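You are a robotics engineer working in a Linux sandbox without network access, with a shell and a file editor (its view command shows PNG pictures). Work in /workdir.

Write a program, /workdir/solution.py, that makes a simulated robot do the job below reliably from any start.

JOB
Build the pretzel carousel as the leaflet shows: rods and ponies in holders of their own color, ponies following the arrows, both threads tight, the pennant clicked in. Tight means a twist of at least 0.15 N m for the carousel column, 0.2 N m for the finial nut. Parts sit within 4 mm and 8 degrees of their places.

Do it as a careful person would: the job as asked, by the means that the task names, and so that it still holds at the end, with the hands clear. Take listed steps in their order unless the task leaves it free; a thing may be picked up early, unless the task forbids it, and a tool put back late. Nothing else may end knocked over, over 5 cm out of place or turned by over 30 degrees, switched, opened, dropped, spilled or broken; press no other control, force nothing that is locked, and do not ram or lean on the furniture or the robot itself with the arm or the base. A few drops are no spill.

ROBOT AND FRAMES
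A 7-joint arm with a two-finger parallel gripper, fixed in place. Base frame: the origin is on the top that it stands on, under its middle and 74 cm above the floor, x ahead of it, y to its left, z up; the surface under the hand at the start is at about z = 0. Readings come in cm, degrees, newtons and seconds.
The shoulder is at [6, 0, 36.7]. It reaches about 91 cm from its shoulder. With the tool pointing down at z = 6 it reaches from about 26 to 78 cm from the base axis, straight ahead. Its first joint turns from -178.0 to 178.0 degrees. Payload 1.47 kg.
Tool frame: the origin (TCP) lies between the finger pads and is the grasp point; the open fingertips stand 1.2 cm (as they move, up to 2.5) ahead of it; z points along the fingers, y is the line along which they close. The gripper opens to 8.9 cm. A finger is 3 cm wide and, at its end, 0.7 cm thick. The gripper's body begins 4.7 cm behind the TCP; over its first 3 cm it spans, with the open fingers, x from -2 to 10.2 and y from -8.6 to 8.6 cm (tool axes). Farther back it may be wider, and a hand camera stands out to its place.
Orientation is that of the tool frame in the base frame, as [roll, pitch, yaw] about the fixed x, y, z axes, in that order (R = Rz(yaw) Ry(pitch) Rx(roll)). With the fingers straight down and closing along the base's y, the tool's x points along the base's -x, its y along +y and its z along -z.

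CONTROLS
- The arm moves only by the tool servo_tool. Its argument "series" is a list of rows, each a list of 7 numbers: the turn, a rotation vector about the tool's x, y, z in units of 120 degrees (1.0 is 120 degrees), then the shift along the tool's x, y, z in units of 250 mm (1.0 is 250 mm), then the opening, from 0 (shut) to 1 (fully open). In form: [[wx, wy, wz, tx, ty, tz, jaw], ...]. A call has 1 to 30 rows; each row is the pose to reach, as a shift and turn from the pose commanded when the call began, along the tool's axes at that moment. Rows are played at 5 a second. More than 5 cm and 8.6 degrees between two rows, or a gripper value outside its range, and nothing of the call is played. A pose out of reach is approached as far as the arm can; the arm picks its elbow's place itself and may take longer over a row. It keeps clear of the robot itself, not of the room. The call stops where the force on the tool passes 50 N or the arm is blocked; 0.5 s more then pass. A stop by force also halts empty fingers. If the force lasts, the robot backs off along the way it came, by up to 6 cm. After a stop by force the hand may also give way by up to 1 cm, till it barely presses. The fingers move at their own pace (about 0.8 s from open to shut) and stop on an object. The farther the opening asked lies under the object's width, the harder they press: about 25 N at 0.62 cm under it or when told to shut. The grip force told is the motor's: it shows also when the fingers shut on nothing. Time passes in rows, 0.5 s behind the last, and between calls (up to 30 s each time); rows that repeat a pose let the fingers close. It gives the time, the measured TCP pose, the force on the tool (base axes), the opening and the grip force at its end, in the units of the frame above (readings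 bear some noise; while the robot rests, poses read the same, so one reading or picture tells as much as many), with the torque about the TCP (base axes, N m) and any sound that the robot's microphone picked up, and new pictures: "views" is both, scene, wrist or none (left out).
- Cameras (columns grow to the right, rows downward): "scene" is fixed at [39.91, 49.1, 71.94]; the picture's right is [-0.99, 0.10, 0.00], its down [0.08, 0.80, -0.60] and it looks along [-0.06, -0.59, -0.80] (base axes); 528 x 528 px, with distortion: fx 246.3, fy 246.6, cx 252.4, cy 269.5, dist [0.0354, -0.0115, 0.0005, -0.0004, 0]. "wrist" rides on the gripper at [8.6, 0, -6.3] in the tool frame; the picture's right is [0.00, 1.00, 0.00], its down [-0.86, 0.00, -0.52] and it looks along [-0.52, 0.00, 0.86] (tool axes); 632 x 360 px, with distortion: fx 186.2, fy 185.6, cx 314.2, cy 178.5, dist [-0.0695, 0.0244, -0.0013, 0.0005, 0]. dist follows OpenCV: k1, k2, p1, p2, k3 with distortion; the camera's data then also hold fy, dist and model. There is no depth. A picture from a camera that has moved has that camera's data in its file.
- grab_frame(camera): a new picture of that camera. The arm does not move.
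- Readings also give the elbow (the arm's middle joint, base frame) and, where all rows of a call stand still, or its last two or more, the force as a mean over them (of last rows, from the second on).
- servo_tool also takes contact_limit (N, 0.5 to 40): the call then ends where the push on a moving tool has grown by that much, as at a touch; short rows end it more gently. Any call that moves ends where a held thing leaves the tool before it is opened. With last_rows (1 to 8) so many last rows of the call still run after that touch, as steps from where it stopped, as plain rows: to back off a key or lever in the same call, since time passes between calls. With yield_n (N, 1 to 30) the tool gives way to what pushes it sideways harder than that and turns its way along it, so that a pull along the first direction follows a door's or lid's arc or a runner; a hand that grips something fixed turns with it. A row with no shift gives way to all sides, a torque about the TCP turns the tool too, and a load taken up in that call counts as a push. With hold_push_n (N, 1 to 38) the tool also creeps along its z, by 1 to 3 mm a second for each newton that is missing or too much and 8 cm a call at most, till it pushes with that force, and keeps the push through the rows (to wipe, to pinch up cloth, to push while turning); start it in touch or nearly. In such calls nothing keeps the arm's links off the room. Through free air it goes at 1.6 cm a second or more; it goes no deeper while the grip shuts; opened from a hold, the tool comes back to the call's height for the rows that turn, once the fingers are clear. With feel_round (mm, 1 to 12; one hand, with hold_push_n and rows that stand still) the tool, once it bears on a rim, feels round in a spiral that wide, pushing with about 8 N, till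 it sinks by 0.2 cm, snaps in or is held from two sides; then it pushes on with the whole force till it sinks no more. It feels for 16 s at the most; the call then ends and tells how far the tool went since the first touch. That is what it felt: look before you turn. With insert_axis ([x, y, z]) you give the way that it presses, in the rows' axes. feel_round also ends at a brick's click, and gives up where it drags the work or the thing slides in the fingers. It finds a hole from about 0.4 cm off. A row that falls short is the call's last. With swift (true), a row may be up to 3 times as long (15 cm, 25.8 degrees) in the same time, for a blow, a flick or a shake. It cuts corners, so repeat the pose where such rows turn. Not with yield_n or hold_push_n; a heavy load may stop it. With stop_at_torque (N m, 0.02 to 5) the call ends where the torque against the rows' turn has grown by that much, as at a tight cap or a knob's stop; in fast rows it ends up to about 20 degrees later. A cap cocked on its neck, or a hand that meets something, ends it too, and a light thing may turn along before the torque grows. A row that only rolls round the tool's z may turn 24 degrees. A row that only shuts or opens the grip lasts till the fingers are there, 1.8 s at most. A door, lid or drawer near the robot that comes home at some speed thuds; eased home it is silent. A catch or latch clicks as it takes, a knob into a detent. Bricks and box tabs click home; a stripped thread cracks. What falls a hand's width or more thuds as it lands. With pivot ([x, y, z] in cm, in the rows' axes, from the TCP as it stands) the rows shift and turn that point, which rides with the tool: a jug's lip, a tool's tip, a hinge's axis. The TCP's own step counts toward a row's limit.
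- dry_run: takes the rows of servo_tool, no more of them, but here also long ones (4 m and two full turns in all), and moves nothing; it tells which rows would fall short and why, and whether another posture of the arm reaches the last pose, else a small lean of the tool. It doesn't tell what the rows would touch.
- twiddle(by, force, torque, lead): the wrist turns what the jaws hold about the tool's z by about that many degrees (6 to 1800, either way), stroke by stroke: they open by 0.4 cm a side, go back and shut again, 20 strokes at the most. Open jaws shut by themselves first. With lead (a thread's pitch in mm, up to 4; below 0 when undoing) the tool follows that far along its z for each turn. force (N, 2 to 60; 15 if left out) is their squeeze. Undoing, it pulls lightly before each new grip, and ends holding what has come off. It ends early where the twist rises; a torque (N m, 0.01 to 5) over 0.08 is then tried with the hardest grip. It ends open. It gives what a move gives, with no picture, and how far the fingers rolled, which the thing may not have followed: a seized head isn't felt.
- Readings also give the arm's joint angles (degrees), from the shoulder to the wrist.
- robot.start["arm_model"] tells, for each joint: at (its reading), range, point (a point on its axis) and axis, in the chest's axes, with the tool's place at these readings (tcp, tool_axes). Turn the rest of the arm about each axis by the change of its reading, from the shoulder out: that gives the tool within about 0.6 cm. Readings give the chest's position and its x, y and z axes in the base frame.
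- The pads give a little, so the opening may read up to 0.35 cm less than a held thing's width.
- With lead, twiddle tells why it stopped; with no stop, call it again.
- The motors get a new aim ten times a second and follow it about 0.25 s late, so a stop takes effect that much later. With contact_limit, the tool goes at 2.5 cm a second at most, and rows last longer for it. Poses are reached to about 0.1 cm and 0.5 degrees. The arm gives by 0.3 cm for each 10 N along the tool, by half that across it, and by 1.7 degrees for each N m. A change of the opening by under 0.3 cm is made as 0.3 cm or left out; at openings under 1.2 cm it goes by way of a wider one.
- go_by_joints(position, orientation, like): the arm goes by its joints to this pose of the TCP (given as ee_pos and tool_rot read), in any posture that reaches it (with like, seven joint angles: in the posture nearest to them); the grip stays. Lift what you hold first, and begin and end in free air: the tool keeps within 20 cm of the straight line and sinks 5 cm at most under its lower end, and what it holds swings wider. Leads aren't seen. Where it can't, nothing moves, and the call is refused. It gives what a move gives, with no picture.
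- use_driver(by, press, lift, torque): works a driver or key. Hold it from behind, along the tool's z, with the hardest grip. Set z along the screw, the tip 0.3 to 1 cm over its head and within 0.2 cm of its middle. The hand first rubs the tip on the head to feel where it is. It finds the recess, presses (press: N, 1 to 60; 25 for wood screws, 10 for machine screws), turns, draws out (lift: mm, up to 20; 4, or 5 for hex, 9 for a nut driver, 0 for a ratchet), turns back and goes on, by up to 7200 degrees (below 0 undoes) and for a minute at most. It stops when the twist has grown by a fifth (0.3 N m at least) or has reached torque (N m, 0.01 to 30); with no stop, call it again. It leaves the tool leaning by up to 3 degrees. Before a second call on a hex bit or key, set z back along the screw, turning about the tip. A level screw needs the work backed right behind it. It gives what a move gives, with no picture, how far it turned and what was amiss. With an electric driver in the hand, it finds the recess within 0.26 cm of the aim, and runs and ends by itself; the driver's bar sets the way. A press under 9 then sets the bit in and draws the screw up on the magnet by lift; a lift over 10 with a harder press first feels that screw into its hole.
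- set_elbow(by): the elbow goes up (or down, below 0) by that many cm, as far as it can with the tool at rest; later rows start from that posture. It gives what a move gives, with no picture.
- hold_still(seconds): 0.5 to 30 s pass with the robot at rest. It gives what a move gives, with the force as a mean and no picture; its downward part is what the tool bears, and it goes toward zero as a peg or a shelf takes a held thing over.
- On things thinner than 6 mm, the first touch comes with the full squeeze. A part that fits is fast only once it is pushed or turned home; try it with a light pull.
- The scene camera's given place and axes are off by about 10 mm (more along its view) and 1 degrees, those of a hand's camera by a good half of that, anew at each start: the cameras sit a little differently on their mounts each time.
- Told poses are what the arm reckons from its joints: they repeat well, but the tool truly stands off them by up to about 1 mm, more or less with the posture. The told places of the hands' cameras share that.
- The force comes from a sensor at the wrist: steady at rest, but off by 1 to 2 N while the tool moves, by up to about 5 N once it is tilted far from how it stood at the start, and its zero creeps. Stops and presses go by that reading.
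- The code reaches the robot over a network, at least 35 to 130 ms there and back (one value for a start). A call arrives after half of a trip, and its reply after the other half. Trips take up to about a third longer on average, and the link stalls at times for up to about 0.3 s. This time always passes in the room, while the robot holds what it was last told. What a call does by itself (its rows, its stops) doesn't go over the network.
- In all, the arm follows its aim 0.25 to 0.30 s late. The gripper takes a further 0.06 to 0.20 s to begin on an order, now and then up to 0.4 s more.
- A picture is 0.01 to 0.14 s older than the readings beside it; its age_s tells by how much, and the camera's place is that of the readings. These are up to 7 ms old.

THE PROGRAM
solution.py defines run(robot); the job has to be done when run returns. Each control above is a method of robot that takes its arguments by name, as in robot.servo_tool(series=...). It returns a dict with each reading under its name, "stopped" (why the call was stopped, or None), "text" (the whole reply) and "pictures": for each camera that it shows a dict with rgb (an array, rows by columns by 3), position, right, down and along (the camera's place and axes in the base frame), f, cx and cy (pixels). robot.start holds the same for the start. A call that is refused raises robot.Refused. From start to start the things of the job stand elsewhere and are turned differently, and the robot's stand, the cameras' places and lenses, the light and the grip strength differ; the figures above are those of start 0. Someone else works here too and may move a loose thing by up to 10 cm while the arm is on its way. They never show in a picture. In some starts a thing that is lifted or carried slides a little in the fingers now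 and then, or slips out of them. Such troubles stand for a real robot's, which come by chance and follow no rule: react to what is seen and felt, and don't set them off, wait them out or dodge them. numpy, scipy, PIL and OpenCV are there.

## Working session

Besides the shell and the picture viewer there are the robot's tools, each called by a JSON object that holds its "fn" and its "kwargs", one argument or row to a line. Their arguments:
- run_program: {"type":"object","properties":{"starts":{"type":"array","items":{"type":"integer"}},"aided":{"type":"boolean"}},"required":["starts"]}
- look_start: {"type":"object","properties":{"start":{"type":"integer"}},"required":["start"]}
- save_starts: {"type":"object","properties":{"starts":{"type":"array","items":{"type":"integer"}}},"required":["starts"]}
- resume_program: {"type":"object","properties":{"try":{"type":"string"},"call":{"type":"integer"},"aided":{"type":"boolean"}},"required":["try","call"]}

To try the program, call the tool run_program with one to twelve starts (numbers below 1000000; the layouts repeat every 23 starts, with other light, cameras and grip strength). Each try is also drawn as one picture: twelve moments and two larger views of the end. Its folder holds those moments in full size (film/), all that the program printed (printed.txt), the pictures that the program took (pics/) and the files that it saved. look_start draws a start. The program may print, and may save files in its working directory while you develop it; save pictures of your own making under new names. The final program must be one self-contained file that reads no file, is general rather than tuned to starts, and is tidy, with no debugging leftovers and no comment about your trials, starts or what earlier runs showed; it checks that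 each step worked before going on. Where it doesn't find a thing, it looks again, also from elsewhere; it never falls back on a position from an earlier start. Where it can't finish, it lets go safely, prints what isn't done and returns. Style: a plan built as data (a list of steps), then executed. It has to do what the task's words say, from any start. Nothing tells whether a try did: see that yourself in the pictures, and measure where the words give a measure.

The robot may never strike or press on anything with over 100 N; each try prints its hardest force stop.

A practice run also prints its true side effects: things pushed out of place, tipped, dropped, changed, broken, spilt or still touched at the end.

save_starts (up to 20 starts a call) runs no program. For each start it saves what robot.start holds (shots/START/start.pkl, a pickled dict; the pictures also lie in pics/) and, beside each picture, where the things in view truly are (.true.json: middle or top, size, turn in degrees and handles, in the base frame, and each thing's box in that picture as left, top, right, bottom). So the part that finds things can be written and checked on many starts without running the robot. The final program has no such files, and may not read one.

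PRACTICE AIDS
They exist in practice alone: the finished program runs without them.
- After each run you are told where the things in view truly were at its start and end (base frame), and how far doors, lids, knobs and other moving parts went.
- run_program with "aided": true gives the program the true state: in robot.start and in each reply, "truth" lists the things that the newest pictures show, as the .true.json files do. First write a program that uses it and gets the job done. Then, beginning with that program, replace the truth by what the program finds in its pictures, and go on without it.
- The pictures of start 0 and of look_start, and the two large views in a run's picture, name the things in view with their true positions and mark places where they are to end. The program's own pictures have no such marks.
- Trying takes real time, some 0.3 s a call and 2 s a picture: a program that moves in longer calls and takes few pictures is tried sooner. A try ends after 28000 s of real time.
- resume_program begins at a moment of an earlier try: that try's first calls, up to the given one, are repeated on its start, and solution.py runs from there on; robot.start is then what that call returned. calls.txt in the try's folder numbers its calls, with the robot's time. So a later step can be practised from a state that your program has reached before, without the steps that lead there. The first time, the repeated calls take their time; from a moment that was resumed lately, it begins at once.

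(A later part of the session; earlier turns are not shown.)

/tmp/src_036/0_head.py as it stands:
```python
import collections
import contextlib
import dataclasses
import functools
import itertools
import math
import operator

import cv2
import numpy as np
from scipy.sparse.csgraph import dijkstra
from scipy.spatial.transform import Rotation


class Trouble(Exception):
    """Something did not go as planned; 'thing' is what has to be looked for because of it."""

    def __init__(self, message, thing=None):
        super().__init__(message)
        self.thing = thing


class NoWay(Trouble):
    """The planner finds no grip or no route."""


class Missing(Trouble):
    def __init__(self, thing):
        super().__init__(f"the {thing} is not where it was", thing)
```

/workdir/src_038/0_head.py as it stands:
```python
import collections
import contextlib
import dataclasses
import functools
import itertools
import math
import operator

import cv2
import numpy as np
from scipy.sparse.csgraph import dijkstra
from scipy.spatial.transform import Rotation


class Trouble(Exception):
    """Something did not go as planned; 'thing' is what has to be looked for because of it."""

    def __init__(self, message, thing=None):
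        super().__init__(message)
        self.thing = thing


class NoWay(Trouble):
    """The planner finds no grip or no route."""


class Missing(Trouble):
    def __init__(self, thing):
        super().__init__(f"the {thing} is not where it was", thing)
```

```bash
cd /workdir; ls; wc -l src/*; cat mk.sh; cat sol_dev.py; cat devrun.py
```

```text
__pycache__
c1.py
c2.py
cal007.pkl
ctx.py
dev.py
devrun.py
dv.py
e1.py
ed.py
ep.py
ep2.sh
fake.py
geo.py
hand.pkl
hand2.pkl
held032.pkl
lg.py
lib.py
m2.py
m3.py
m4.py
m5.py
m6.py
m7.py
m8.py
m9.py
meas.py
mk.sh
mont.py
mounts024.pkl
ov.py
pics
runs
shots
sol_dev.py
sol_drop.py
solution.py
src
src_038
start0
t_cal.py
t_col.py
t_find.py
t_flat.py
t_g.py
t_gr.py
t_hand.py
t_hand2.py
t_held.py
t_ik.py
t_job.py
t_loc.py
t_loc0.py
t_loc2.py
t_map.py
t_moved.py
t_nog.py
t_ov.py
t_perch.py
t_plan.py
t_pw.py
t_scene.py
t_self.py
t_self2.py
t_slide.py
t_stock.py
t_survey.py
t_why.py
t_x.py
t_y.py
v
x_grip.py
xl.py
    31 src/0_head.py
   158 src/a_kin.py
   153 src/b_solids.py
   105 src/c_view.py
    93 src/d_body.py
    52 src/e_table.py
   246 src/f_shapes.py
   225 src/g_fit.py
   129 src/h_search.py
   125 src/i_motion.py
    72 src/j_arm.py
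    52 src/k_mover.py
   247 src/l_eyes.py
   237 src/m_plan.py
   234 src/n_hands.py
    61 src/p_kit.py
   179 src/q_job.py
  2399 total
cat src/0_head.py src/[a-y]_*.py > lib.py
import sys; sys.path.insert(0,'/workdir')
import devrun
def run(robot): devrun.main(robot)
# development: runs lib's job with logging of calls and fits
import sys; sys.path.insert(0,'/workdir')
import lib, dev, pickle, numpy as np, builtins, traceback, time, resource
from lib import *
SH={k:v for k,v in vars(lib).items() if isinstance(v,Shape)}
class Pk(pickle.Pickler):
    def persistent_id(s,o):
        if isinstance(o,Shape): return [k for k,v in SH.items() if v is o][0]
        if isinstance(o,dev.Spy): return 'robot'
def save(o,path): Pk(open(path,'wb')).dump(o)
def load(path,robot=None):
    class Up(pickle.Unpickler):
        def persistent_load(s,k): return robot if k=='robot' else SH[k]
    return Up(open(path,'rb')).load()
def room(t):
    x,y=t.half; far=-np.sign(inv(t.T)[1,3]); b=STAND+box(-x,x,far*y,far*(y+80),-10,TALLEST,t.T)
    for s in(-1,1): b+=box(s*(x-2),s*(x+80),-200,200,-10,200,t.T)
    return b
def err(t,T,truth):
    c=[x for x in (truth or []) if x['name'].split()[-1]==t.name.split()[-1] and (not t.colour or t.colour in x['name'])]
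    if not c: return ''
    b=t.shape.balls; mid=apply(T,((b[:,:3]-b[:,3:]).min(0)+(b[:,:3]+b[:,3:]).max(0))/2*(0,0,1)); x=min(c,key=lambda x:norm(mid-x['centre']))
    return '| at %s err %s tilt %s'%(x['centre'],np.round(mid-x['centre'],2),x['tilt'])
def main(robot,resume=None,drops=None,skip=()):
    pickle.dump(dict(robot.start),open('start.pkl','wb'))
    r=dev.Spy(robot); P=dev.P; t0=time.time()
    def pr(*a):
        P('##',*a,'[%.0fs]'%(time.time()-t0)); builtins.print(*a)
    lib.print=pr
    adj=lib.adjust
    def adjust(fits,views,*a,**k):
        B=[f.thing.T for f in fits]; out=adj(fits,views,*a,**k)
        if len(fits)==1 and getattr(r,'busy',0):
            f=fits[0]; t=f.thing; D=inv(f.about)@t.T@inv(B[0])@f.about; e=''
            c=[x for x in (r.truth or []) if x['name'].split()[-1]==t.name.split()[-1]]
            if c:
                mid=apply(t.T,(t.shape.balls[:,:3].min(0)+t.shape.balls[:,:3].max(0))/2*(0,0,1)); x=min(c,key=lambda x:norm(mid-x['centre']))
                e='| err %s z0 %.1f/%.1f tilt %s'%(np.round(mid-x['centre'],2)[:2],t.T[2,3],x['foot_top_z'][0],x['tilt'])
                if t.shape in(BASE,GUIDE,PONY): e+=' dyaw %.1f'%wrap(yaw_of(t.T)-x['yaw'],60)
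            P('   fit',t,'HELD' if t.held else '','n%d m%.2f'%(f.count,f.match),np.round(D[:3,3],2),np.round(Rotation.from_matrix(D[:3,:3]).as_rotvec(degrees=True),1),e)
        return out
    lib.adjust=adjust
    prep=Job.prepare
    def prepare(s):
        if resume:
            j=load(resume,r); s.__dict__.update(j.__dict__); s.arm.reading=robot.start; r.calls=int(resume.split('job')[-1].split('.')[0])
            s.scene.table.room=room(s.scene.table)
        else: prep(s)
        r.busy=1; r.job=s; pr('prepared')
    Job.prepare=prepare
    co=Job.carry_out
    def carry_out(s,step):
        save(s,'job%04d.pkl'%r.calls); return co(s,step)
    Job.carry_out=carry_out
    lik=Eyes.likeliest
    def likeliest(s,thing,views,seats,spot,reach):
        r.busy=0; save((s,thing,seats,spot,reach,[v.n for v in views]),'loc%04d.pkl'%r.calls); out=lik(s,thing,views,seats,spot,reach); r.busy=1
        P('   locate',thing,len(views),'conv %.2f'%out[0],'tilt %.0f'%np.degrees(np.arccos(np.clip(out[1][2,2],-1,1))),err(thing,out[1],r.truth)); return out
    Eyes.likeliest=likeliest
    if drops:
        rng=np.random.default_rng(int(abs(robot.start['pictures']['scene']['position'][0])*1000)); wd=Hands.withdraw; sw=Mover.swing; cd=Hands.come_down; plan={}
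        def let(a,t):
            plan[id(t)]=None; P('## DROP',t,np.round(t.T[:3,3],1)); w=a.asked_width; a.set_jaws(a.width+1.0); a.play([np.zeros(6)]*2); a.set_jaws(w)
        def mode(a):
            t=next(iter(a.guests),None)
            if t and id(t) not in plan: plan[id(t)]=rng.choice(['lift','way','down'],p=drops.get('p',(.3,.5,.2))) if rng.random()<drops.get(t.name,0) else None
            return t,plan.get(id(t))
        def withdraw(h):
            t,m=mode(h.arm)
            if m=='lift' and h.way_back: h.arm.slide(frame(h.arm.T[:3,3]+rng.uniform(.1,1)*(h.way_back[-1]-h.arm.T[:3,3]),h.arm.T[:3,:3]),1.2); let(h.arm,t)
            wd(h)
        def swing(m,posture,goal=None,halvings=3):
            t,k=mode(m.arm)
            if k=='way' and halvings==3 and (goal is not None or rng.random()<.5):
                plan[id(t)]=None; sw(m,m.arm.joints+rng.uniform(.1,1)*(posture-m.arm.joints)); let(m.arm,t); raise Trouble('the held thing left the tool')
            sw(m,posture,goal,halvings)
        def come_down(h,stance,aim):
            g=cd(h,stance,aim); t,m=mode(h.arm)
            if m=='down': h.arm.slide(frame(h.arm.T[:3,3]+rng.uniform(0,.8)*(h.way_back[-1]-h.arm.T[:3,3]),h.arm.T[:3,:3]),1.2); h.way_back.pop(0); let(h.arm,t); raise Trouble('the held thing left the tool')
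            return g
        Hands.withdraw=withdraw; Mover.swing=swing; Hands.come_down=come_down
    if skip:
        mp=lib.make_plan; lib.make_plan=lambda *a:[s for s in mp(*a) if s.thing.name not in skip and s.skill not in skip]
    if resume: Job.__init__=lambda s,robot:None
    call=Arm.call
    def call2(s,control,asked=None,**k):
        out=call(s,control,asked,**k)
        if asked is not None and not out['stopped']: r.errs.append((control,len(k.get('series',[])),untwist(inv(asked)@s.T),(s.T-asked)[:3,3]))
        return out
    Arm.call=call2; r.errs=[]
    look=Eyes.look
    def look2(s):
        v=look(s); v.n=r.n-1
        rd=s.arm.reading; s.arm.reading={k:x for k,x in rd.items() if k not in('pictures','truth')}
        save(s,'s%03d.pkl'%(r.n-1)); s.arm.reading=rd; return v
    Eyes.look=look2
    try: lib.run(r)
    except Exception: P(traceback.format_exc()); raise
    finally: pickle.dump(r.errs,open('errs.pkl','wb')); P('## end real %.0fs cpu %.0fs mem %d'%(time.time()-t0,time.process_time(),resource.getrusage(0).ru_maxrss/1024))
```

```bash
cd /workdir; cat src/0_head.py src/i_motion.py src/j_arm.py src/k_mover.py
```

```text
import collections
import contextlib
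import dataclasses
import functools
import itertools
import math
import operator

import cv2
import numpy as np
from scipy.sparse.csgraph import dijkstra
from scipy.spatial.transform import Rotation


class Trouble(Exception):
    """Something did not go as planned; 'thing' is what has to be looked for because of it."""

    def __init__(self, message, thing=None):
        super().__init__(message)
        self.thing = thing


class NoWay(Trouble):
    """The planner finds no grip or no route."""


class Missing(Trouble):
    def __init__(self, thing):
        super().__init__(f"the {thing} is not where it was", thing)


# ---------------------------------------------------------------- postures and routes

BRANCHES = [(0, 0), (30, 0), (-30, 0), (60, 0), (-60, 0), (85, 0), (-85, 0), (30, 1), (-30, 1), (60, 1), (-60, 1)]
LEAST_SLACK = np.array([8, 8, 8, 3.5, 10, 12, 12])
WRIST_BEND = 145.0
FOLD_MARGIN = 1.8
ARM_MARGIN = 2.5
TRAVEL_MARGIN = 2.2


def padded(balls, margin):
    return balls + (0, 0, 0, margin)


def hand_balls(width, load=np.zeros((0, 4))):
    return np.r_[finger_balls(width), palm_balls(width), load]


class Motion:
    """Finds postures and routes that keep the arm, and the balls that ride on its tool, off given blocks.
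    All margins are scaled by 'caution'."""

    def __init__(self, start):
        self.kin, self.caution = Kinematics(start), 1.0
        self.kin.limits[5, 1] = min(self.kin.limits[5, 1], WRIST_BEND)

    def fold(self, Q):
        """How far the forearm and the wrist are from meeting the upper arm."""
        P, upper, outer = arm_centres(self.kin.links(Q)), ARM_LINKS == 1, ARM_LINKS >= 4
        apart = ARM_BALLS[upper, 3:] + ARM_BALLS[outer, 3] + np.where(ARM_LINKS[outer] == 4, 1.3, 4.3)
        return (np.linalg.norm(P[:, upper, None] - P[:, None, outer], axis=3) - apart).min(axis=(1, 2))

    def within_limits(self, Q):
        return (self.kin.slack(Q) > LEAST_SLACK * self.caution).all(axis=-1) & (self.fold(Q) > FOLD_MARGIN * self.caution)

    def strain(self, Q):
        """Cost of postures: near a limit or a singularity the arm is apt to swing its elbow."""
        tight = np.maximum(0, 1 - np.c_[self.kin.slack(Q) / LEAST_SLACK, self.fold(Q) / FOLD_MARGIN] / 3).sum(axis=-1)
        return (2.5 * tight + np.abs(Q[..., 2]) / 45 + 1.2 * (np.abs(Q[..., 4]) > 100)
                + 1.5 * np.maximum(0, 1 - np.abs(Q[..., 5]) / 20) + 2 * np.maximum(0, 1 - Q[..., 3] / 40))

    def postures(self, goals):
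        """For each goal, its postures as (strain, joints), the easiest first."""
        found = [[] for _ in goals]
        for roll, flip in BRANCHES if len(goals) else ():
            Q, ok = self.kin.solve(goals, roll, flip)
            strain = self.strain(Q)
            for k in np.flatnonzero(ok & self.within_limits(Q)):
                found[k].append((strain[k], Q[k]))
        return [sorted(options, key=first) for options in found]

    def spare(self, q, riders, blocks):
        """Room to spare in one posture; below 0 something is too near."""
        links = self.kin.links(q[None])[0]
        arm = np.c_[arm_centres(links), ARM_BALLS[:, 3]]
        riders = moved_balls(links[6] @ self.kin.tool, riders)
        trunk, outer = arm[ARM_LINKS <= 2], np.r_[arm[ARM_LINKS == 5], riders[::3]]
        own = (np.linalg.norm(trunk[:, None, :3] - outer[:, :3], axis=2) - trunk[:, 3:] - outer[:, 3]).min()
        own = min(own - 1.0, self.fold(q[None])[0] - 0.5)
        return min(blocks.gap(padded(arm[ARM_LINKS > 0], ARM_MARGIN * max(self.caution, 0.8))), blocks.gap(riders), own)

    def swing(self, a, b):
        """Postures on the way from a to b, close enough to miss nothing between them."""
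        n = math.ceil(np.abs(b - a) @ (0.8, 0.8, 0.5, 0.6, 0.35, 0.35, 0.15) / 1.5) + 1
        return np.linspace(a, b, n + 1)

    def route(self, a, b, riders, blocks):
        """Postures to pass on the way from a to b, b included; None where there is no way."""
        riders = padded(riders, TRAVEL_MARGIN - 0.4)
        floors = {0: min(0, self.spare(a, riders, blocks) - 0.2), 1: min(0, self.spare(b, riders, blocks) - 0.2)}
        nodes = np.array([a, b] + self.vias(a, b, riders, blocks))
        cost = np.linalg.norm((nodes[:, None] - nodes) * (1, 1, 0.6, 0.8, 0.6, 0.6, 0.4), axis=2) + 25
        free = set()
        for _ in range(150):
            _, before = dijkstra(cost, indices=1, return_predecessors=True)
            if before[0] < 0:
                return None
            path = [0]
            while path[-1] != 1:
                path.append(before[path[-1]])
            for i, j in zip(path, path[1:]):
                if (i, j) not in free:
                    Q = self.swing(nodes[i], nodes[j])
                    floor = np.linspace(floors.get(i, 0), floors.get(j, 0), len(Q))
                    order = np.random.default_rng(0).permutation(len(Q))
                    if any(self.spare(Q[k], riders, blocks) < floor[k] for k in order):
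                        cost[i, j] = cost[j, i] = np.inf
                        break
                    free.add((i, j))
            else:
                return list(nodes[path[1:]])
        return None

    def vias(self, a, b, riders, blocks):
        """Free postures that a route may use: both ends raised or drawn in, and some scattered between them."""
        seeds, goals = [], []
        for q in (a, b, (a + b) / 2):
            T = self.kin.forward(q)[0]
            out = (T[:3, 3] - self.kin.shoulder) * (1, 1, 0)
            for rise, pull in itertools.product((6, 13, 22, 32), (0, 0.6)):
                seeds.append(q)
                goals.append(shifted(T, rise * UP + pull * (42 / norm(out) - 1) * out))
        Q, ok = self.kin.refine(seeds, np.array(goals), 25)
        Q = Q[ok]
        if len(Q):
            rng = np.random.default_rng(1)
            mixes = np.where(rng.random((60, 7)) < 0.5, Q[rng.integers(len(Q), size=60)], Q[rng.integers(len(Q), size=60)])
            Q = np.r_[Q, mixes + rng.normal(0, 12, (60, 7))]
        return [q for q in Q[(self.kin.slack(Q) > 3).all(axis=1)] if self.spare(q, riders, blocks) > 0.3]

    def legs(self, a, b):
        """The swing from a to b, cut into legs over which the tool stays near a straight line."""
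        P = self.kin.forward(np.linspace(a, b, 9))[:, :3, 3]
        astray = np.linalg.norm(P - np.linspace(P[0], P[-1], 9), axis=1).max()
        if astray < 14 and P[:, 2].min() > min(P[0, 2], P[-1, 2]) - 3:
            return [b]
        return self.legs(a, (a + b) / 2) + self.legs((a + b) / 2, b)

    def along(self, q, poses):
        """Postures that follow poses from q, as far as the arm can without a jump."""
        Q, ok = self.kin.refine(np.tile(q, (len(poses), 1)), np.array(poses), 25)
        ok &= self.within_limits(Q) & (np.abs(np.diff(np.r_[[q], Q], axis=0)).max(axis=1) < 14)
        return Q[:np.argmin(np.r_[ok, False])]


# ---------------------------------------------------------------- the arm

class Arm:
    """The robot's controls in terms of frames, with the latest readings. It is the host of what it holds."""

    def __init__(self, robot):
        self.robot, self.reading, self.guests, self.clicks, self.arrived = robot, robot.start, [], 0, True
        self.asked, self.asked_width = self.T, min(robot.start["gripper_width"], FULL_OPENING)

    @property
    def T(self):
        return frame(self.reading["ee_pos"], Rotation.from_euler("xyz", self.reading["tool_rot"], degrees=True).as_matrix())

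    @property
    def joints(self):
        return np.array(self.reading["joint angles"], float)

    @property
    def width(self):
        return self.reading["gripper_width"]

    @property
    def force(self):
        return np.array(self.reading["contact_force"], float)

    def call(self, control, asked=None, **arguments):
        """Uses a control; 'asked' is the pose that it leaves commanded, where that is known."""
        try:
            self.reading = getattr(self.robot, control)(**arguments)
        except self.robot.Refused as refusal:
            raise Trouble(f"{control} was refused: {refusal}") from refusal
        there = asked is not None and norm((asked - self.T)[:3, 3]) < 0.4 and turn_between(asked, self.T) < 2
        self.arrived = there and not self.reading["stopped"]
        self.asked = asked if self.arrived else self.T
        self.clicks += any(line.startswith("heard") and ("snap" in line or "click" in line)
                           for line in self.reading["text"].splitlines())
        return self.reading

    def play(self, rows, **options):
        """Plays rows of a shift (cm) and a turn (degrees) in the tool's frame; tells whether it got to their end."""
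        series = [[*map(float, np.r_[row[3:] / 120, row[:3] / 25]), self.asked_width / FULL_OPENING] for row in rows]
        self.call("servo_tool", self.asked @ twist(rows[-1]), series=series, views="none", **options)
        return self.arrived

    def slide(self, goal, step=3.0, turn=6.0, **options):
        """Moves the tool straight to the goal; tells whether it got there without a stop."""
        for _ in range(6):
            way = untwist(inv(self.asked) @ goal)
            n = max(1, math.ceil(norm(way[:3]) / step), math.ceil(norm(way[3:]) / turn))
            rows = [way * k / n for k in range(1, min(n, 29) + 1)]
            if not self.play(rows + rows[-1:], **options):
                break
            if n <= 29:
                return True
        return False

    def roll(self, angle):
        """Turns the last joint by an angle, the long way round if need be."""
        self.play(np.linspace(np.zeros(6), (0, 0, 0, 0, 0, angle), 2 + int(abs(angle) / 13)))

    def set_jaws(self, width):
        self.asked_width = min(max(width, 0.0), FULL_OPENING)
        self.play([np.zeros(6)])

    def swing(self, goal, posture):
        self.call("go_by_joints", goal, position=goal[:3, 3].tolist(), like=posture.tolist(),
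                  orientation=Rotation.from_matrix(goal[:3, :3]).as_euler("xyz", degrees=True).tolist())

    def picture(self, camera="wrist"):
        return self.robot.grab_frame(camera=camera)["pictures"][camera]


# ---------------------------------------------------------------- travel

CRUISE = 15.0


def lowest(T, balls):
    return (apply(T, balls[:, :3])[:, 2] - balls[:, 3]).min()


class Mover:
    """Takes the hand and its load through free air, over all loose things where it can."""

    def __init__(self, arm, motion, scene):
        self.arm, self.motion, self.scene = arm, motion, scene

    def riders(self):
        loads = [moved_balls(load.local, load.shape.balls) for load in self.arm.guests]
        return np.concatenate([hand_balls(round(self.arm.width, 1))] + loads)

    def fits(self, posture):
        return self.motion.spare(posture, padded(self.riders(), TRAVEL_MARGIN), self.scene.obstacles()) > 0.3

    def go(self, goal, posture):
        """Tells whether there was a way."""
        here, riders, blocks = self.arm.joints, self.riders(), self.scene.obstacles()
        floor = box(-200, 200, -200, 200, -1, min(CRUISE, lowest(self.arm.T, riders), lowest(goal, riders)) - TRAVEL_MARGIN)
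        route = self.motion.route(here, posture, riders, blocks + floor) or self.motion.route(here, posture, riders, blocks)
        if route is None:
            return False
        stops = [q for a, b in zip([here] + route, route) for q in self.motion.legs(a, b)]
        for q in stops[:-1]:
            self.swing(q)
        self.swing(posture, goal)
        return True

    def go_to_any(self, places):
        """Goes to the first of the places (tool pose, posture) that is free and has a way; tells whether one had."""
        return any(self.go(*place) for place in itertools.islice((place for place in places if self.fits(place[1])), 4))

    def swing(self, posture, goal=None, halvings=3):
        """Goes to a posture by the joints; where the robot refuses that, in two halves."""
        try:
            self.arm.swing(self.motion.kin.forward(posture)[0] if goal is None else goal, posture)
        except Trouble:
            if not halvings:
                raise
            self.swing((self.arm.joints + posture) / 2, None, halvings - 1)
            self.swing(posture, goal, halvings - 1)
        if self.arm.reading["stopped"]:
            raise Trouble(f"the arm was stopped on its way: {self.arm.reading['stopped']}")
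```

```bash
cd /workdir; cat src/l_eyes.py src/h_search.py
```

```text
# ---------------------------------------------------------------- looking and finding

ON_THE_TABLE = (1, 1, 0, 0, 0, 5)
NEARLY_KNOWN = (0.4, 0.4, 0.1, 0, 0, 2)
IN_A_HOLDER = (0.25, 0.25, 0.05, 0.2, 0.2, 1.5)
IN_A_ROUND_HOLDER = (0.25, 0.25, 0.05, 0.2, 0.2, 10)
LEANING = (0.2, 0.2, 0.1, 3, 3, 3)
SPINNING = (0.1, 0.1, 0.05, 0, 0, 4)
ANY_WAY = (0.6, 0.6, 0.6, 15, 15, 15)
SLIDING = (0, 0, 0.3, 0, 0, 0)
SLIDING_AND_ROCKING = (0.02, 0.15, 0.3, 4, 0.5, 0)
SLIDING_AND_ROLLING = (0.15, 0.15, 0.4, 4, 5, 0)

# How a thing may have moved in the fingers, the likeliest first: drop, pitch, roll, the spread of the fit and a handicap.
SLIPS = dict.fromkeys((BASE, GUIDE, CANOPY, NUT), [(drop, 0, 0, SLIDING, 0.1 * bool(drop)) for drop in (0, 0.5, 1, -0.5)])
SLIPS[PONY] = [(drop, pitch, 0, SLIDING_AND_ROCKING, 0.1 * bool(drop or pitch))
               for drop, pitch in itertools.product((0, 0.5, -0.6), (0, 6, 12, 18))]
SLIPS[PONY] += [(drop, pitch, roll, SLIDING_AND_ROLLING, 0.18)
                for roll, drop, pitch in itertools.product((0, 12, -12, 25, -25, 38, -38), (0, 0.6, -0.9), (0, 10))]
WIDE_SEARCH = (9, 7, 4, 2.5, 1.5)

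# Rounds of a search: the sides to look from (none: all over the table), the distance and the lean of the camera,
# how many of the earlier views are kept, how far the search reaches and how convincing its result has to be.
SEARCH_ROUNDS = [((-120, 0, 120), 28, -5, 0, 20, 0.7), ((-60, 60, 180), 21, -15, 3, 30, 0.55),
                 ((), 38, 0, 0, 200, 0.7), ((-135, -45, 45, 135), 22, -15, 0, 15, 0.45)]
PONY_HEAD = [(1.3, 0, 4.9), (1.6, 0, 5.3), (2.0, 0, 5.0), (1.0, 0, 4.8)]
ARROW_BARBS = [(0.2, -0.32, 0), (0.2, 0.32, 0), (0.35, -0.25, 0), (0.35, 0.25, 0)]


class Eyes:
    """Takes pictures with the hand's camera and keeps the scene in step with them."""

    def __init__(self, mover):
        self.mover, self.arm, self.motion, self.scene = mover, mover.arm, mover.motion, mover.scene
        self.mount = np.eye(4)

    def look(self):
        return View(self.arm.picture(), self.mount, hand_blocks(self.arm.width).moved(self.arm.T), bulk(self.arm.guests))

    def views_of(self, target, distance, side=None, lean=-31):
        """A picture of a point from a free place near the wished one, in a list that is empty where there is none."""
        load = bulk(self.arm.guests).moved(inv(self.arm.T))
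        aims = [CAMERA_PLACE + distance * (CAMERA_LOOK + (0, aside, 0)) / math.hypot(1, aside) for aside in (0, 0.9, -0.9)]
        aims = aims[1:] if load.hides(CAMERA_PLACE, np.array(aims[:1]), 0.2)[0] else aims[:1]
        choices = list(itertools.product(range(0, 360, 20), (-60, -45, -31, -15, 0, 15), aims))
        goals = [hand_pose(target, s, t) @ frame(-aim) for s, t, aim in choices]
        options = [(0.5 * strain + abs(t - lean) / 15 + norm(q - self.arm.joints) / 80
                    + (0 if side is None else abs(wrap(s - side)) / 15), goal, q)
                   for (s, t, _), goal, postures in zip(choices, goals, self.motion.postures(goals))
                   for strain, q in postures]
        hiders = STAND + bulk(thing for thing in self.scene.others() if thing.shape is LEAFLET)
        places = ((goal, q) for _, goal, q in sorted(options, key=first) if not hiders.hides(apply(goal, CAMERA_PLACE), target[None])[0])
        return [self.look()] if self.mover.go_to_any(places) else []

    def survey(self, columns, rows, distance):
        """Pictures that together cover the table."""
        shoulder = self.motion.kin.shoulder * (1, 1, 0)
        spots = [apply(self.scene.table.T, (x, y, 0)) - shoulder for x in columns for y in rows]
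        spots = [shoulder + d * np.clip(norm(d), 28, 68) / norm(d) for d in spots]
        views = []
        while spots:
            spots.sort(key=lambda spot: -norm(spot - self.arm.T[:3, 3]))
            views += self.views_of(spots.pop(), distance)
        return views

    def chart(self, views):
        return Chart(self.scene.table, views, STAND + bulk(t for t in self.scene.others() if t.shape is LEAFLET))

    def taken(self, thing):
        return cylinder(11, 0, 8) + bulk(self.scene.others(thing.family()))

    def find(self, thing, chart):
        """Puts a thing where the chart's views show it best; tells how convincing that is, from 0 to 1."""
        results, rest = [], thing.rest
        for score, pose in chart.search(thing, rest, self.taken(thing)):
            fit = Fit(thing.put(pose), self.scene, ON_THE_TABLE)
            adjust([fit], chart.views, WIDE_SEARCH)
            results.append((score * fit.match, min(score, 1.15 * fit.match), thing.T))
        _, conviction, pose = max(results, key=first)
        thing.put(pose, rest=rest)
        return conviction

    def sees(self, thing, views, spread, least=0.42, focus=None):
        """Fits a thing to the views; tells whether it is there, or gives None where too little of it would show."""
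        before, fit = thing.local, Fit(thing, self.scene, spread, focus=focus)
        adjust([fit], views, (6, 4, 2.5, 1.5))
        there = bool(fit.match > least)
        if thing.colour:
            there &= bool(agreement(*thing.painted(thing.shape.spots)[0], views, fit.hiders) > 0.2)
        thing.local = shifted(thing.local, (before - thing.local)[2, 3] * UP) if there and fit.count >= 12 else before
        return there if fit.count >= 12 else None

    def track(self, thing, views, focus=None):
        """Keeps a thing's pose in step with the views."""
        stands = thing.host and thing.rest == "upright"
        spread = (IN_A_ROUND_HOLDER if thing.seat.turns is ROUND else IN_A_HOLDER) if stands else NEARLY_KNOWN
        if self.sees(thing, views, spread, focus=focus) is False:
            raise Missing(thing)

    def track_in_hand(self, thing, views):
        """Notes how the held thing has slid in the fingers, and how a pony has turned. Slim things show too little."""
        start, waist = thing.T, frame((0, 0, 3.3))
        about = frame((start @ waist)[:3, 3], rot("z", heading(self.arm.T[:3, 1]) - 90))
        results = [(0.35, start)]
        for drop, pitch, roll, spread, handicap in SLIPS.get(thing.shape, ()):
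            turned = start @ waist @ frame(R=rot("y", -pitch) @ rot("x", roll)) @ inv(waist)
            thing.local = inv(self.arm.T) @ shifted(turned, -drop * UP)
            fit = Fit(thing, self.scene, spread, about)
            adjust([fit], views, (4, 2.5, 1.5))
            results.append((fit.match - handicap - (fit.count < 12), thing.T))
            if max(results, key=first)[0] > 0.85 - handicap:
                break
        T = max(results, key=first)[1]
        slid = ((start - T) @ waist)[2, 3]
        thing.local = inv(self.arm.T) @ shifted(T, slid * (abs(slid) < 0.35) * UP)

    def hole_offset(self, seat, views):
        """How far the hole in a seat's guide stands to the side of the seat."""
        if not seat.guide:
            return np.zeros(3)
        self.sees(seat.guide, views, SPINNING)
        return min(apply(seat.guide.T, GUIDE_HOLES) - seat_pose(seat)[:3, 3], key=norm) * (1, 1, 0)

    def conviction(self, thing, views, spread):
        """Fits a thing to the views; tells how well its outline and its colours then agree with them, from 0 to 1."""
        fit = Fit(thing, self.scene, spread)
        adjust([fit], views, (6, 4, 3, 2, 1.5))
        colours = [agreement(colour, P, views, fit.hiders) for colour, P in thing.painted(thing.shape.body + thing.marks)]
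        return fit.match * fit.count / (fit.count + 15) * min(1, 0.3 + np.mean(colours))

    def guesses(self, thing, views, seats, spot, reach):
        """Poses that a thing may have within reach of a spot, each with the spread of its fit and a weight."""
        last, shape, chart = thing.T, thing.shape, self.chart(views)
        for seat in (seat for seat in seats if norm(seat_pose(seat)[:3, 3] - spot) < reach + 10):
            turns = seat.turns if len(seat.turns) < 3 else range(0, 360 // len(shape.turns), 20)
            yield from ((seat_pose(seat, turn), LEANING, 1.1) for turn in turns)
        for rest in shape.rests:
            for _, pose in chart.search(thing.put(last), rest, self.taken(thing), spot, reach):
                yield pose, ON_THE_TABLE, 1.1
        yield last, ON_THE_TABLE if shape in CARRIERS else ANY_WAY, 1.0
        if shape not in CARRIERS:
            places = chart.places[::2, ::2].reshape(-1, 3)
            places = places[np.linalg.norm((places - spot)[:, :2], axis=1) < reach]
            places, around = np.concatenate([places + z * UP for z in np.arange(0.5, 18)]), self.scene.others([thing])
            places = places[np.abs((self.scene.table.top + bulk(around)).nearest(places) - 2) < 2.5]
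            for pose in tumbled_poses(thing, views, [other for other in around if other.shape not in CARRIERS], places):
                yield pose, ANY_WAY, 1.0

    def likeliest(self, thing, views, seats, spot, reach):
        """The most convincing pose of a thing, with its conviction."""
        with in_thought([thing]):
            return max(((weight * self.conviction(thing.put(pose), views, spread), thing.T)
                        for pose, spread, weight in self.guesses(thing, views, seats, spot, reach)), key=first)

    def locate(self, thing, seats):
        """Looks for a thing that may have moved, going on from the likeliest place so far till it is convincing."""
        seats = self.scene.vacant([seat for seat in (*seats, *thing.berths) if seat], thing)
        if thing.held:
            below, fall = self.scene.obstacles(), (shifted(thing.T, -z * UP) for z in np.arange(0, thing.T[2, 3] + 10, 0.5))
            thing.put(next((T for T in fall if below.gap(moved_balls(T, thing.shape.balls)) < 0.3), thing.T), rest=thing.rest)
        spot, views, best = apply(thing.T, thing.shape.balls[:, :3]).mean(axis=0), [], (0, None)
        for sides, distance, lean, kept, reach, enough in SEARCH_ROUNDS:
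            views = views[:kept]
            for side in heading(spot - self.motion.kin.shoulder) + np.array(sides):
                views += self.views_of(spot, distance + 6 * (thing.shape in CARRIERS), side, lean)
            views += [] if sides else self.survey((-45, -15, 15, 45), (-18, 18), distance)
            found = self.likeliest(thing, views, seats, spot, reach) if len(views) > 1 else (0, None)
            best = max(best, found, key=first)
            if best[0] > enough:
                return thing.lay(best[1], seats)
            if best[0] > 0.3 or (found[0] and not sides):
                spot = apply((best if sides else found)[1], thing.shape.balls[:, :3]).mean(axis=0)
        raise Missing(thing)

    def take_stock(self, kit):
        """Finds every thing of the kit, looking again from other places while one is missing."""
        self.arm.slide(shifted(self.arm.T, max(0, TALLEST + 8 - self.arm.T[2, 3]) * UP))
        views = []
        for columns, rows, distance in (((-33, 0, 33), (-15, 15), 46), ((-45, -15, 15, 45), (-25, 0, 25), 50)):
            views += self.survey(columns, rows, distance)
            self.scene.table, self.scene.things, missing = Table(views), [], []
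            chart = self.chart(views)
            self.find(kit.base, chart)
            self.mount = adjust([Fit(kit.base, self.scene, ON_THE_TABLE)], views, WIDE_SEARCH, self.mount)
            chart = self.chart(views)
            for thing in kit.loose:
                if self.find(thing, chart) < 0.5:
                    missing.append(thing)
                    continue
                self.scene.things += thing.family()
                chart = self.chart(views) if thing is kit.leaflet else chart
            if not missing:
                break
        if set(missing) - {kit.peg_block}:
            raise Trouble("not found: " + ", ".join(map(str, missing)))
        self.scene.explored = True
        return views

    def study(self, kit, views):
        """Looks closely at the holders, so as to settle the camera's mount, all colours and all directions."""
        shoulder, close = self.motion.kin.shoulder, []
        for turn in (0, 40):
            wishes = [(kit.base, (0, 0, BASE_TOP), 26, heading(kit.base.T[:3, 3] - shoulder) + s, -10) for s in (-120, -40, 40, 120)]
            wishes += [(kit.tray, (0, 0, 4), 27, yaw_of(kit.tray.T) + s, 10) for s in (-90, 90)]
            wishes += [(kit.rack, (0, 11.8, 4), 20, yaw_of(kit.rack.T) + 90, 0)]
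            for thing, point, distance, side, lean in wishes:
                close += self.views_of(apply(thing.T, point), distance, side + turn, lean)
            self.mount = adjust([Fit(thing, self.scene, ON_THE_TABLE) for thing in (kit.base, kit.guide, kit.canopy)],
                                views + close, (4, 2.5, 1.5, 1.5), self.mount)
            adjust([Fit(thing, self.scene, ON_THE_TABLE) for thing in self.scene.things if not thing.host], views + close)
            if self.read_colours(kit, views + close) & self.read_directions(kit, close):
                return
        raise Trouble("the colours or directions of the parts can't be made out")

    def read_colours(self, kit, views):
        """Names the colours of parts and holders; tells whether there is a holder for each part."""
        def colour_of(thing, P, colours):
            hiders = STAND + bulk(self.scene.others([thing]))
            return max(colours, key=lambda colour: agreement(colour, apply(thing.T, P), views, hiders))

        for part, colours in [(rod, ROD_COLOURS) for rod in kit.rods] + [(pony, PONY_COLOURS) for pony in kit.ponies]:
            part.colour = colour_of(part, part.shape.spots[0][1], colours)
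        rims = [(apply(T, CUP_RIM), ROD_COLOURS) for T in CUPS] + [(apply(T, SLOT_RIM), PONY_COLOURS) for T in SLOTS]
        kit.base.marks = [(colour_of(kit.base, P, colours), P) for P, colours in rims]
        return sorted(part.colour for part in kit.rods + kit.ponies) == sorted(colour for colour, _ in kit.base.marks)

    def read_directions(self, kit, views):
        """Makes out which way the arrows, the ponies and the pennant point; tells whether all of it was plain."""
        half_turn = flat(0, 0, 180)
        lightness = [tones_at(np.concatenate([apply(kit.base.T @ T @ turn, ARROW_BARBS) for T in ARROWS]), views, STAND)[:, 2]
                     for turn in (np.eye(4), half_turn)]
        margins = [np.mean(lightness[0]) - np.mean(lightness[1])]
        kit.ride = 0 if margins[0] > 0 else 180
        for pony in kit.ponies:
            hiders = STAND + bulk(self.scene.others([pony]))
            ahead, behind = (agreement(pony.colour, apply(T, PONY_HEAD), views, hiders) for T in (pony.T, pony.T @ half_turn))
            pony.local = pony.local if ahead > behind else pony.local @ half_turn
            margins.append(ahead - behind)
        pennant = kit.pennant
        hiders = STAND + bulk(self.scene.others([pennant, kit.rack]))
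        flags = {yaw: agreement("green", apply(seat_pose(pennant.seat, yaw) @ PENNANT_SAG, pennant.shape.spots[0][1]), views, hiders)
                 for yaw in range(0, 360, 10)}
        yaw = max(flags, key=flags.get)
        pennant.local = pennant.seat.pose @ flat(0, 0, yaw) @ PENNANT_SAG
        return min(np.abs(margins)) > 0.08


# ---------------------------------------------------------------- finding things by their colours

CELL = 0.5
BORDER = 70


def colour_spots(things):
    """The things' coloured points that show from above, in groups of one colour (base frame)."""
    spots = collections.defaultdict(list)
    for thing in things:
        cover = bulk(other for other in things if other is not thing)
        for k, (colour, P) in enumerate(thing.painted(thing.shape.spots + thing.marks)):
            shown = ~cover.hides(thing.T[:3, 3] + 500 * UP, P + 0.3 * UP)
            if shown.any() and not (colour == "green" and thing.host):
                spots[colour, thing.name, k].append(P[shown])
    return [(key[0], np.concatenate(P)) for key, P in spots.items()]


def tones_at(P, views, hiders):
    """The tones of those points that the views show."""
    seen = []
    for view in views:
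        uv = view.project(P)
        seen.append(sample(view.tone, uv[view.inside(uv) & ~(hiders + view.hand).hides(view.eye, P, 0.1)]))
    return np.concatenate(seen)


def agreement(colour, P, views, hiders):
    """Mean likeness of points to a colour; the less the views show of them, the nearer to a half."""
    likeness = likenesses(tones_at(P, views, hiders))[colour]
    return (likeness.sum() + 0.25) / (len(likeness) + 0.5)


def clear_of(hiders, view):
    """A picture that is 1 where the view shows neither the hand nor the hiders."""
    rows, columns = view.rgb.shape[:2]
    rays = view.rays(grid(np.arange(2, columns, 4), np.arange(2, rows, 4))[..., :2])
    ends = view.eye + rays * (view.eye[2] / np.maximum(-rays[:, 2:], 0.2))
    hidden = (view.hand + hiders).hides(view.eye, ends, 0.4).reshape(-1, len(range(2, rows, 4))).T
    return cv2.resize(1 - hidden.astype(np.float32), (columns, rows))


def tumbled_poses(thing, views, others, places):
    """Poses, any way up and at any of the places, that bring the thing's coloured points onto their colours.
    Other things may hide it, and those of its own colour must not be taken for it."""
    alike, rng = bulk(other for other in others if other.colour == thing.colour), np.random.default_rng(0)
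    masks = [(clear_of(alike, view), 0.25 * (1 - clear_of(STAND + bulk(others), view))) for view in views]
    middle = np.concatenate([P for _, P in thing.shape.body]).mean(axis=0)
    groups = [(P - middle, [np.maximum(shown * view.likeness(colour), doubt) for view, (shown, doubt) in zip(views, masks)])
              for (colour, _), (_, P) in zip(thing.painted(thing.shape.body), thing.shape.body)]

    def agreeing(P, pictures):
        pixels = (view.project(P) for view in views)
        seen = [np.where(view.inside(uv), sample(picture, uv), 0.25).mean(axis=-1) for view, picture, uv in zip(views, pictures, pixels)]
        return np.log(0.1 + np.array(seen)).mean(axis=0)

    def score(p, turns):
        spread = [p[:, None] + P @ turns.as_matrix().transpose(0, 2, 1) for P, _ in groups]
        return sum(len(P[0]) * (agreeing(P, pictures) + np.minimum(0, P[..., 2].min(axis=1))) for P, (_, pictures) in zip(spread, groups))

    seeds = places[np.argsort(-agreeing(places[:, None], groups[0][1]))[:60]]
    p, turns = rng.choice(seeds, 12000) + rng.normal(0, 0.7, (12000, 3)), Rotation.from_quat(rng.normal(size=(12000, 4)))
    best = np.argsort(-score(p, turns))[:120]
    for scale in (0.5, 0.35, 0.25, 0.15, 0.1):
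        best = np.repeat(best, 30)
        jolt = rng.normal(0, scale, (len(best), 6)) * (np.arange(len(best)) % 30 > 0)[:, None]
        p, turns = p[best] + jolt[:, :3], Rotation.from_rotvec(0.5 * jolt[:, 3:]) * turns[best]
        scores = score(p, turns)
        best = np.arange(0, len(p), 30) + scores.reshape(-1, 30).argmax(axis=1)
    poses, body = [], np.concatenate([P for _, P in thing.shape.body])
    for k in best[np.argsort(-scores[best])]:
        T = frame(p[k], turns[int(k)].as_matrix()) @ frame(-middle)
        if all(np.abs(apply(T, body) - apply(other, body)).max() > 1 for other in poses):
            poses.append(T)
    return poses[:10]


class Chart:
    """What several views show over the table, as layers of colour at any height."""

    def __init__(self, table, views, hiders):
        self.table, self.views = table, views
        self.places = apply(table.T, grid(*(np.arange(-h, h, CELL) for h in table.half)))
        self.layers = {("inside", 0): np.pad(np.ones(self.places.shape[:2], np.float32), BORDER)}
        self.clear = [clear_of(hiders, view) for view in views]

    def layer(self, colour, z):
        if (colour, z) not in self.layers:
            total, weight = 0.02, 0.1
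            for view, clear in zip(self.views, self.clear):
                uv = view.project(self.places + z * UP)
                shown = view.inside(uv) * sample(clear, uv)
                total, weight = total + shown * sample(view.likeness(colour), uv), weight + shown
            self.layers[colour, z] = np.pad((total / weight).astype(np.float32), BORDER, constant_values=0.2)
        return self.layers[colour, z]

    def scores(self, spots, yaw):
        """How well the spots, turned by yaw, fit with their origin at each place on the table."""
        rows, columns = self.places.shape[:2]
        score = 1.0
        for colour, P, floor in spots:
            total = np.zeros((rows, columns), np.float32)
            for (i, j, _), z in zip(np.round(P @ rot("z", yaw).T / CELL).astype(int) + BORDER, np.round(P[:, 2] * 2) / 2):
                total += self.layer(colour, z)[i:i + rows, j:j + columns]
            score = score * (floor + (1.03 - floor) * total / len(P))
        return score ** (1 / len(spots))

    def search(self, thing, rest, taken, near=(0, 0, 0), reach=np.inf):
        """The best (score, pose) for a thing that lies that way off the taken blocks, and any rival turned about."""
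        before, thing.local = thing.local, thing.shape.rests[rest].pose
        spots, blocks = [(colour, P, 0.03) for colour, P in colour_spots(thing.family())], thing.blocks()
        thing.local = before
        around = grid(np.arange(-23, 23, 0.4), np.arange(-23, 23, 0.4)).reshape(-1, 3)
        around = around[np.abs(np.minimum(blocks.nearest(around + 0.4 * UP), blocks.nearest(around + 1.2 * UP)) - 1.2) < 0.2]
        spots.append(("table", around[np.argsort(np.arctan2(around[:, 1], around[:, 0]))][::max(1, len(around) // 28)], 0.28))
        allowed = taken.nearest(self.places.reshape(-1, 3) + 0.8 * UP).reshape(self.places.shape[:2]) > 0.3
        allowed &= np.linalg.norm((self.places - near)[..., :2], axis=-1) < reach
        period = 360 if rest != "upright" or thing.marks or thing.guests else 360 / len(thing.shape.turns)
        count = math.ceil(math.radians(period) * max(np.abs(P[:, :2]).max() for _, P, _ in spots) / 0.8)
        found = []
        for yaw in np.arange(count) * period / count:
            score = self.scores(spots, yaw) * allowed
            k = np.unravel_index(np.argmax(score), score.shape)
            found.append((score[k], flat(*self.places[k][:2], yaw_of(self.table.T) + yaw) @ thing.shape.rests[rest].pose))
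        found.sort(key=first, reverse=True)
        rivals = [result for result in found if result[0] > 0.75 * found[0][0] and turn_between(result[1], found[0][1]) > 100]
        return found[:1] + rivals[:1]
```

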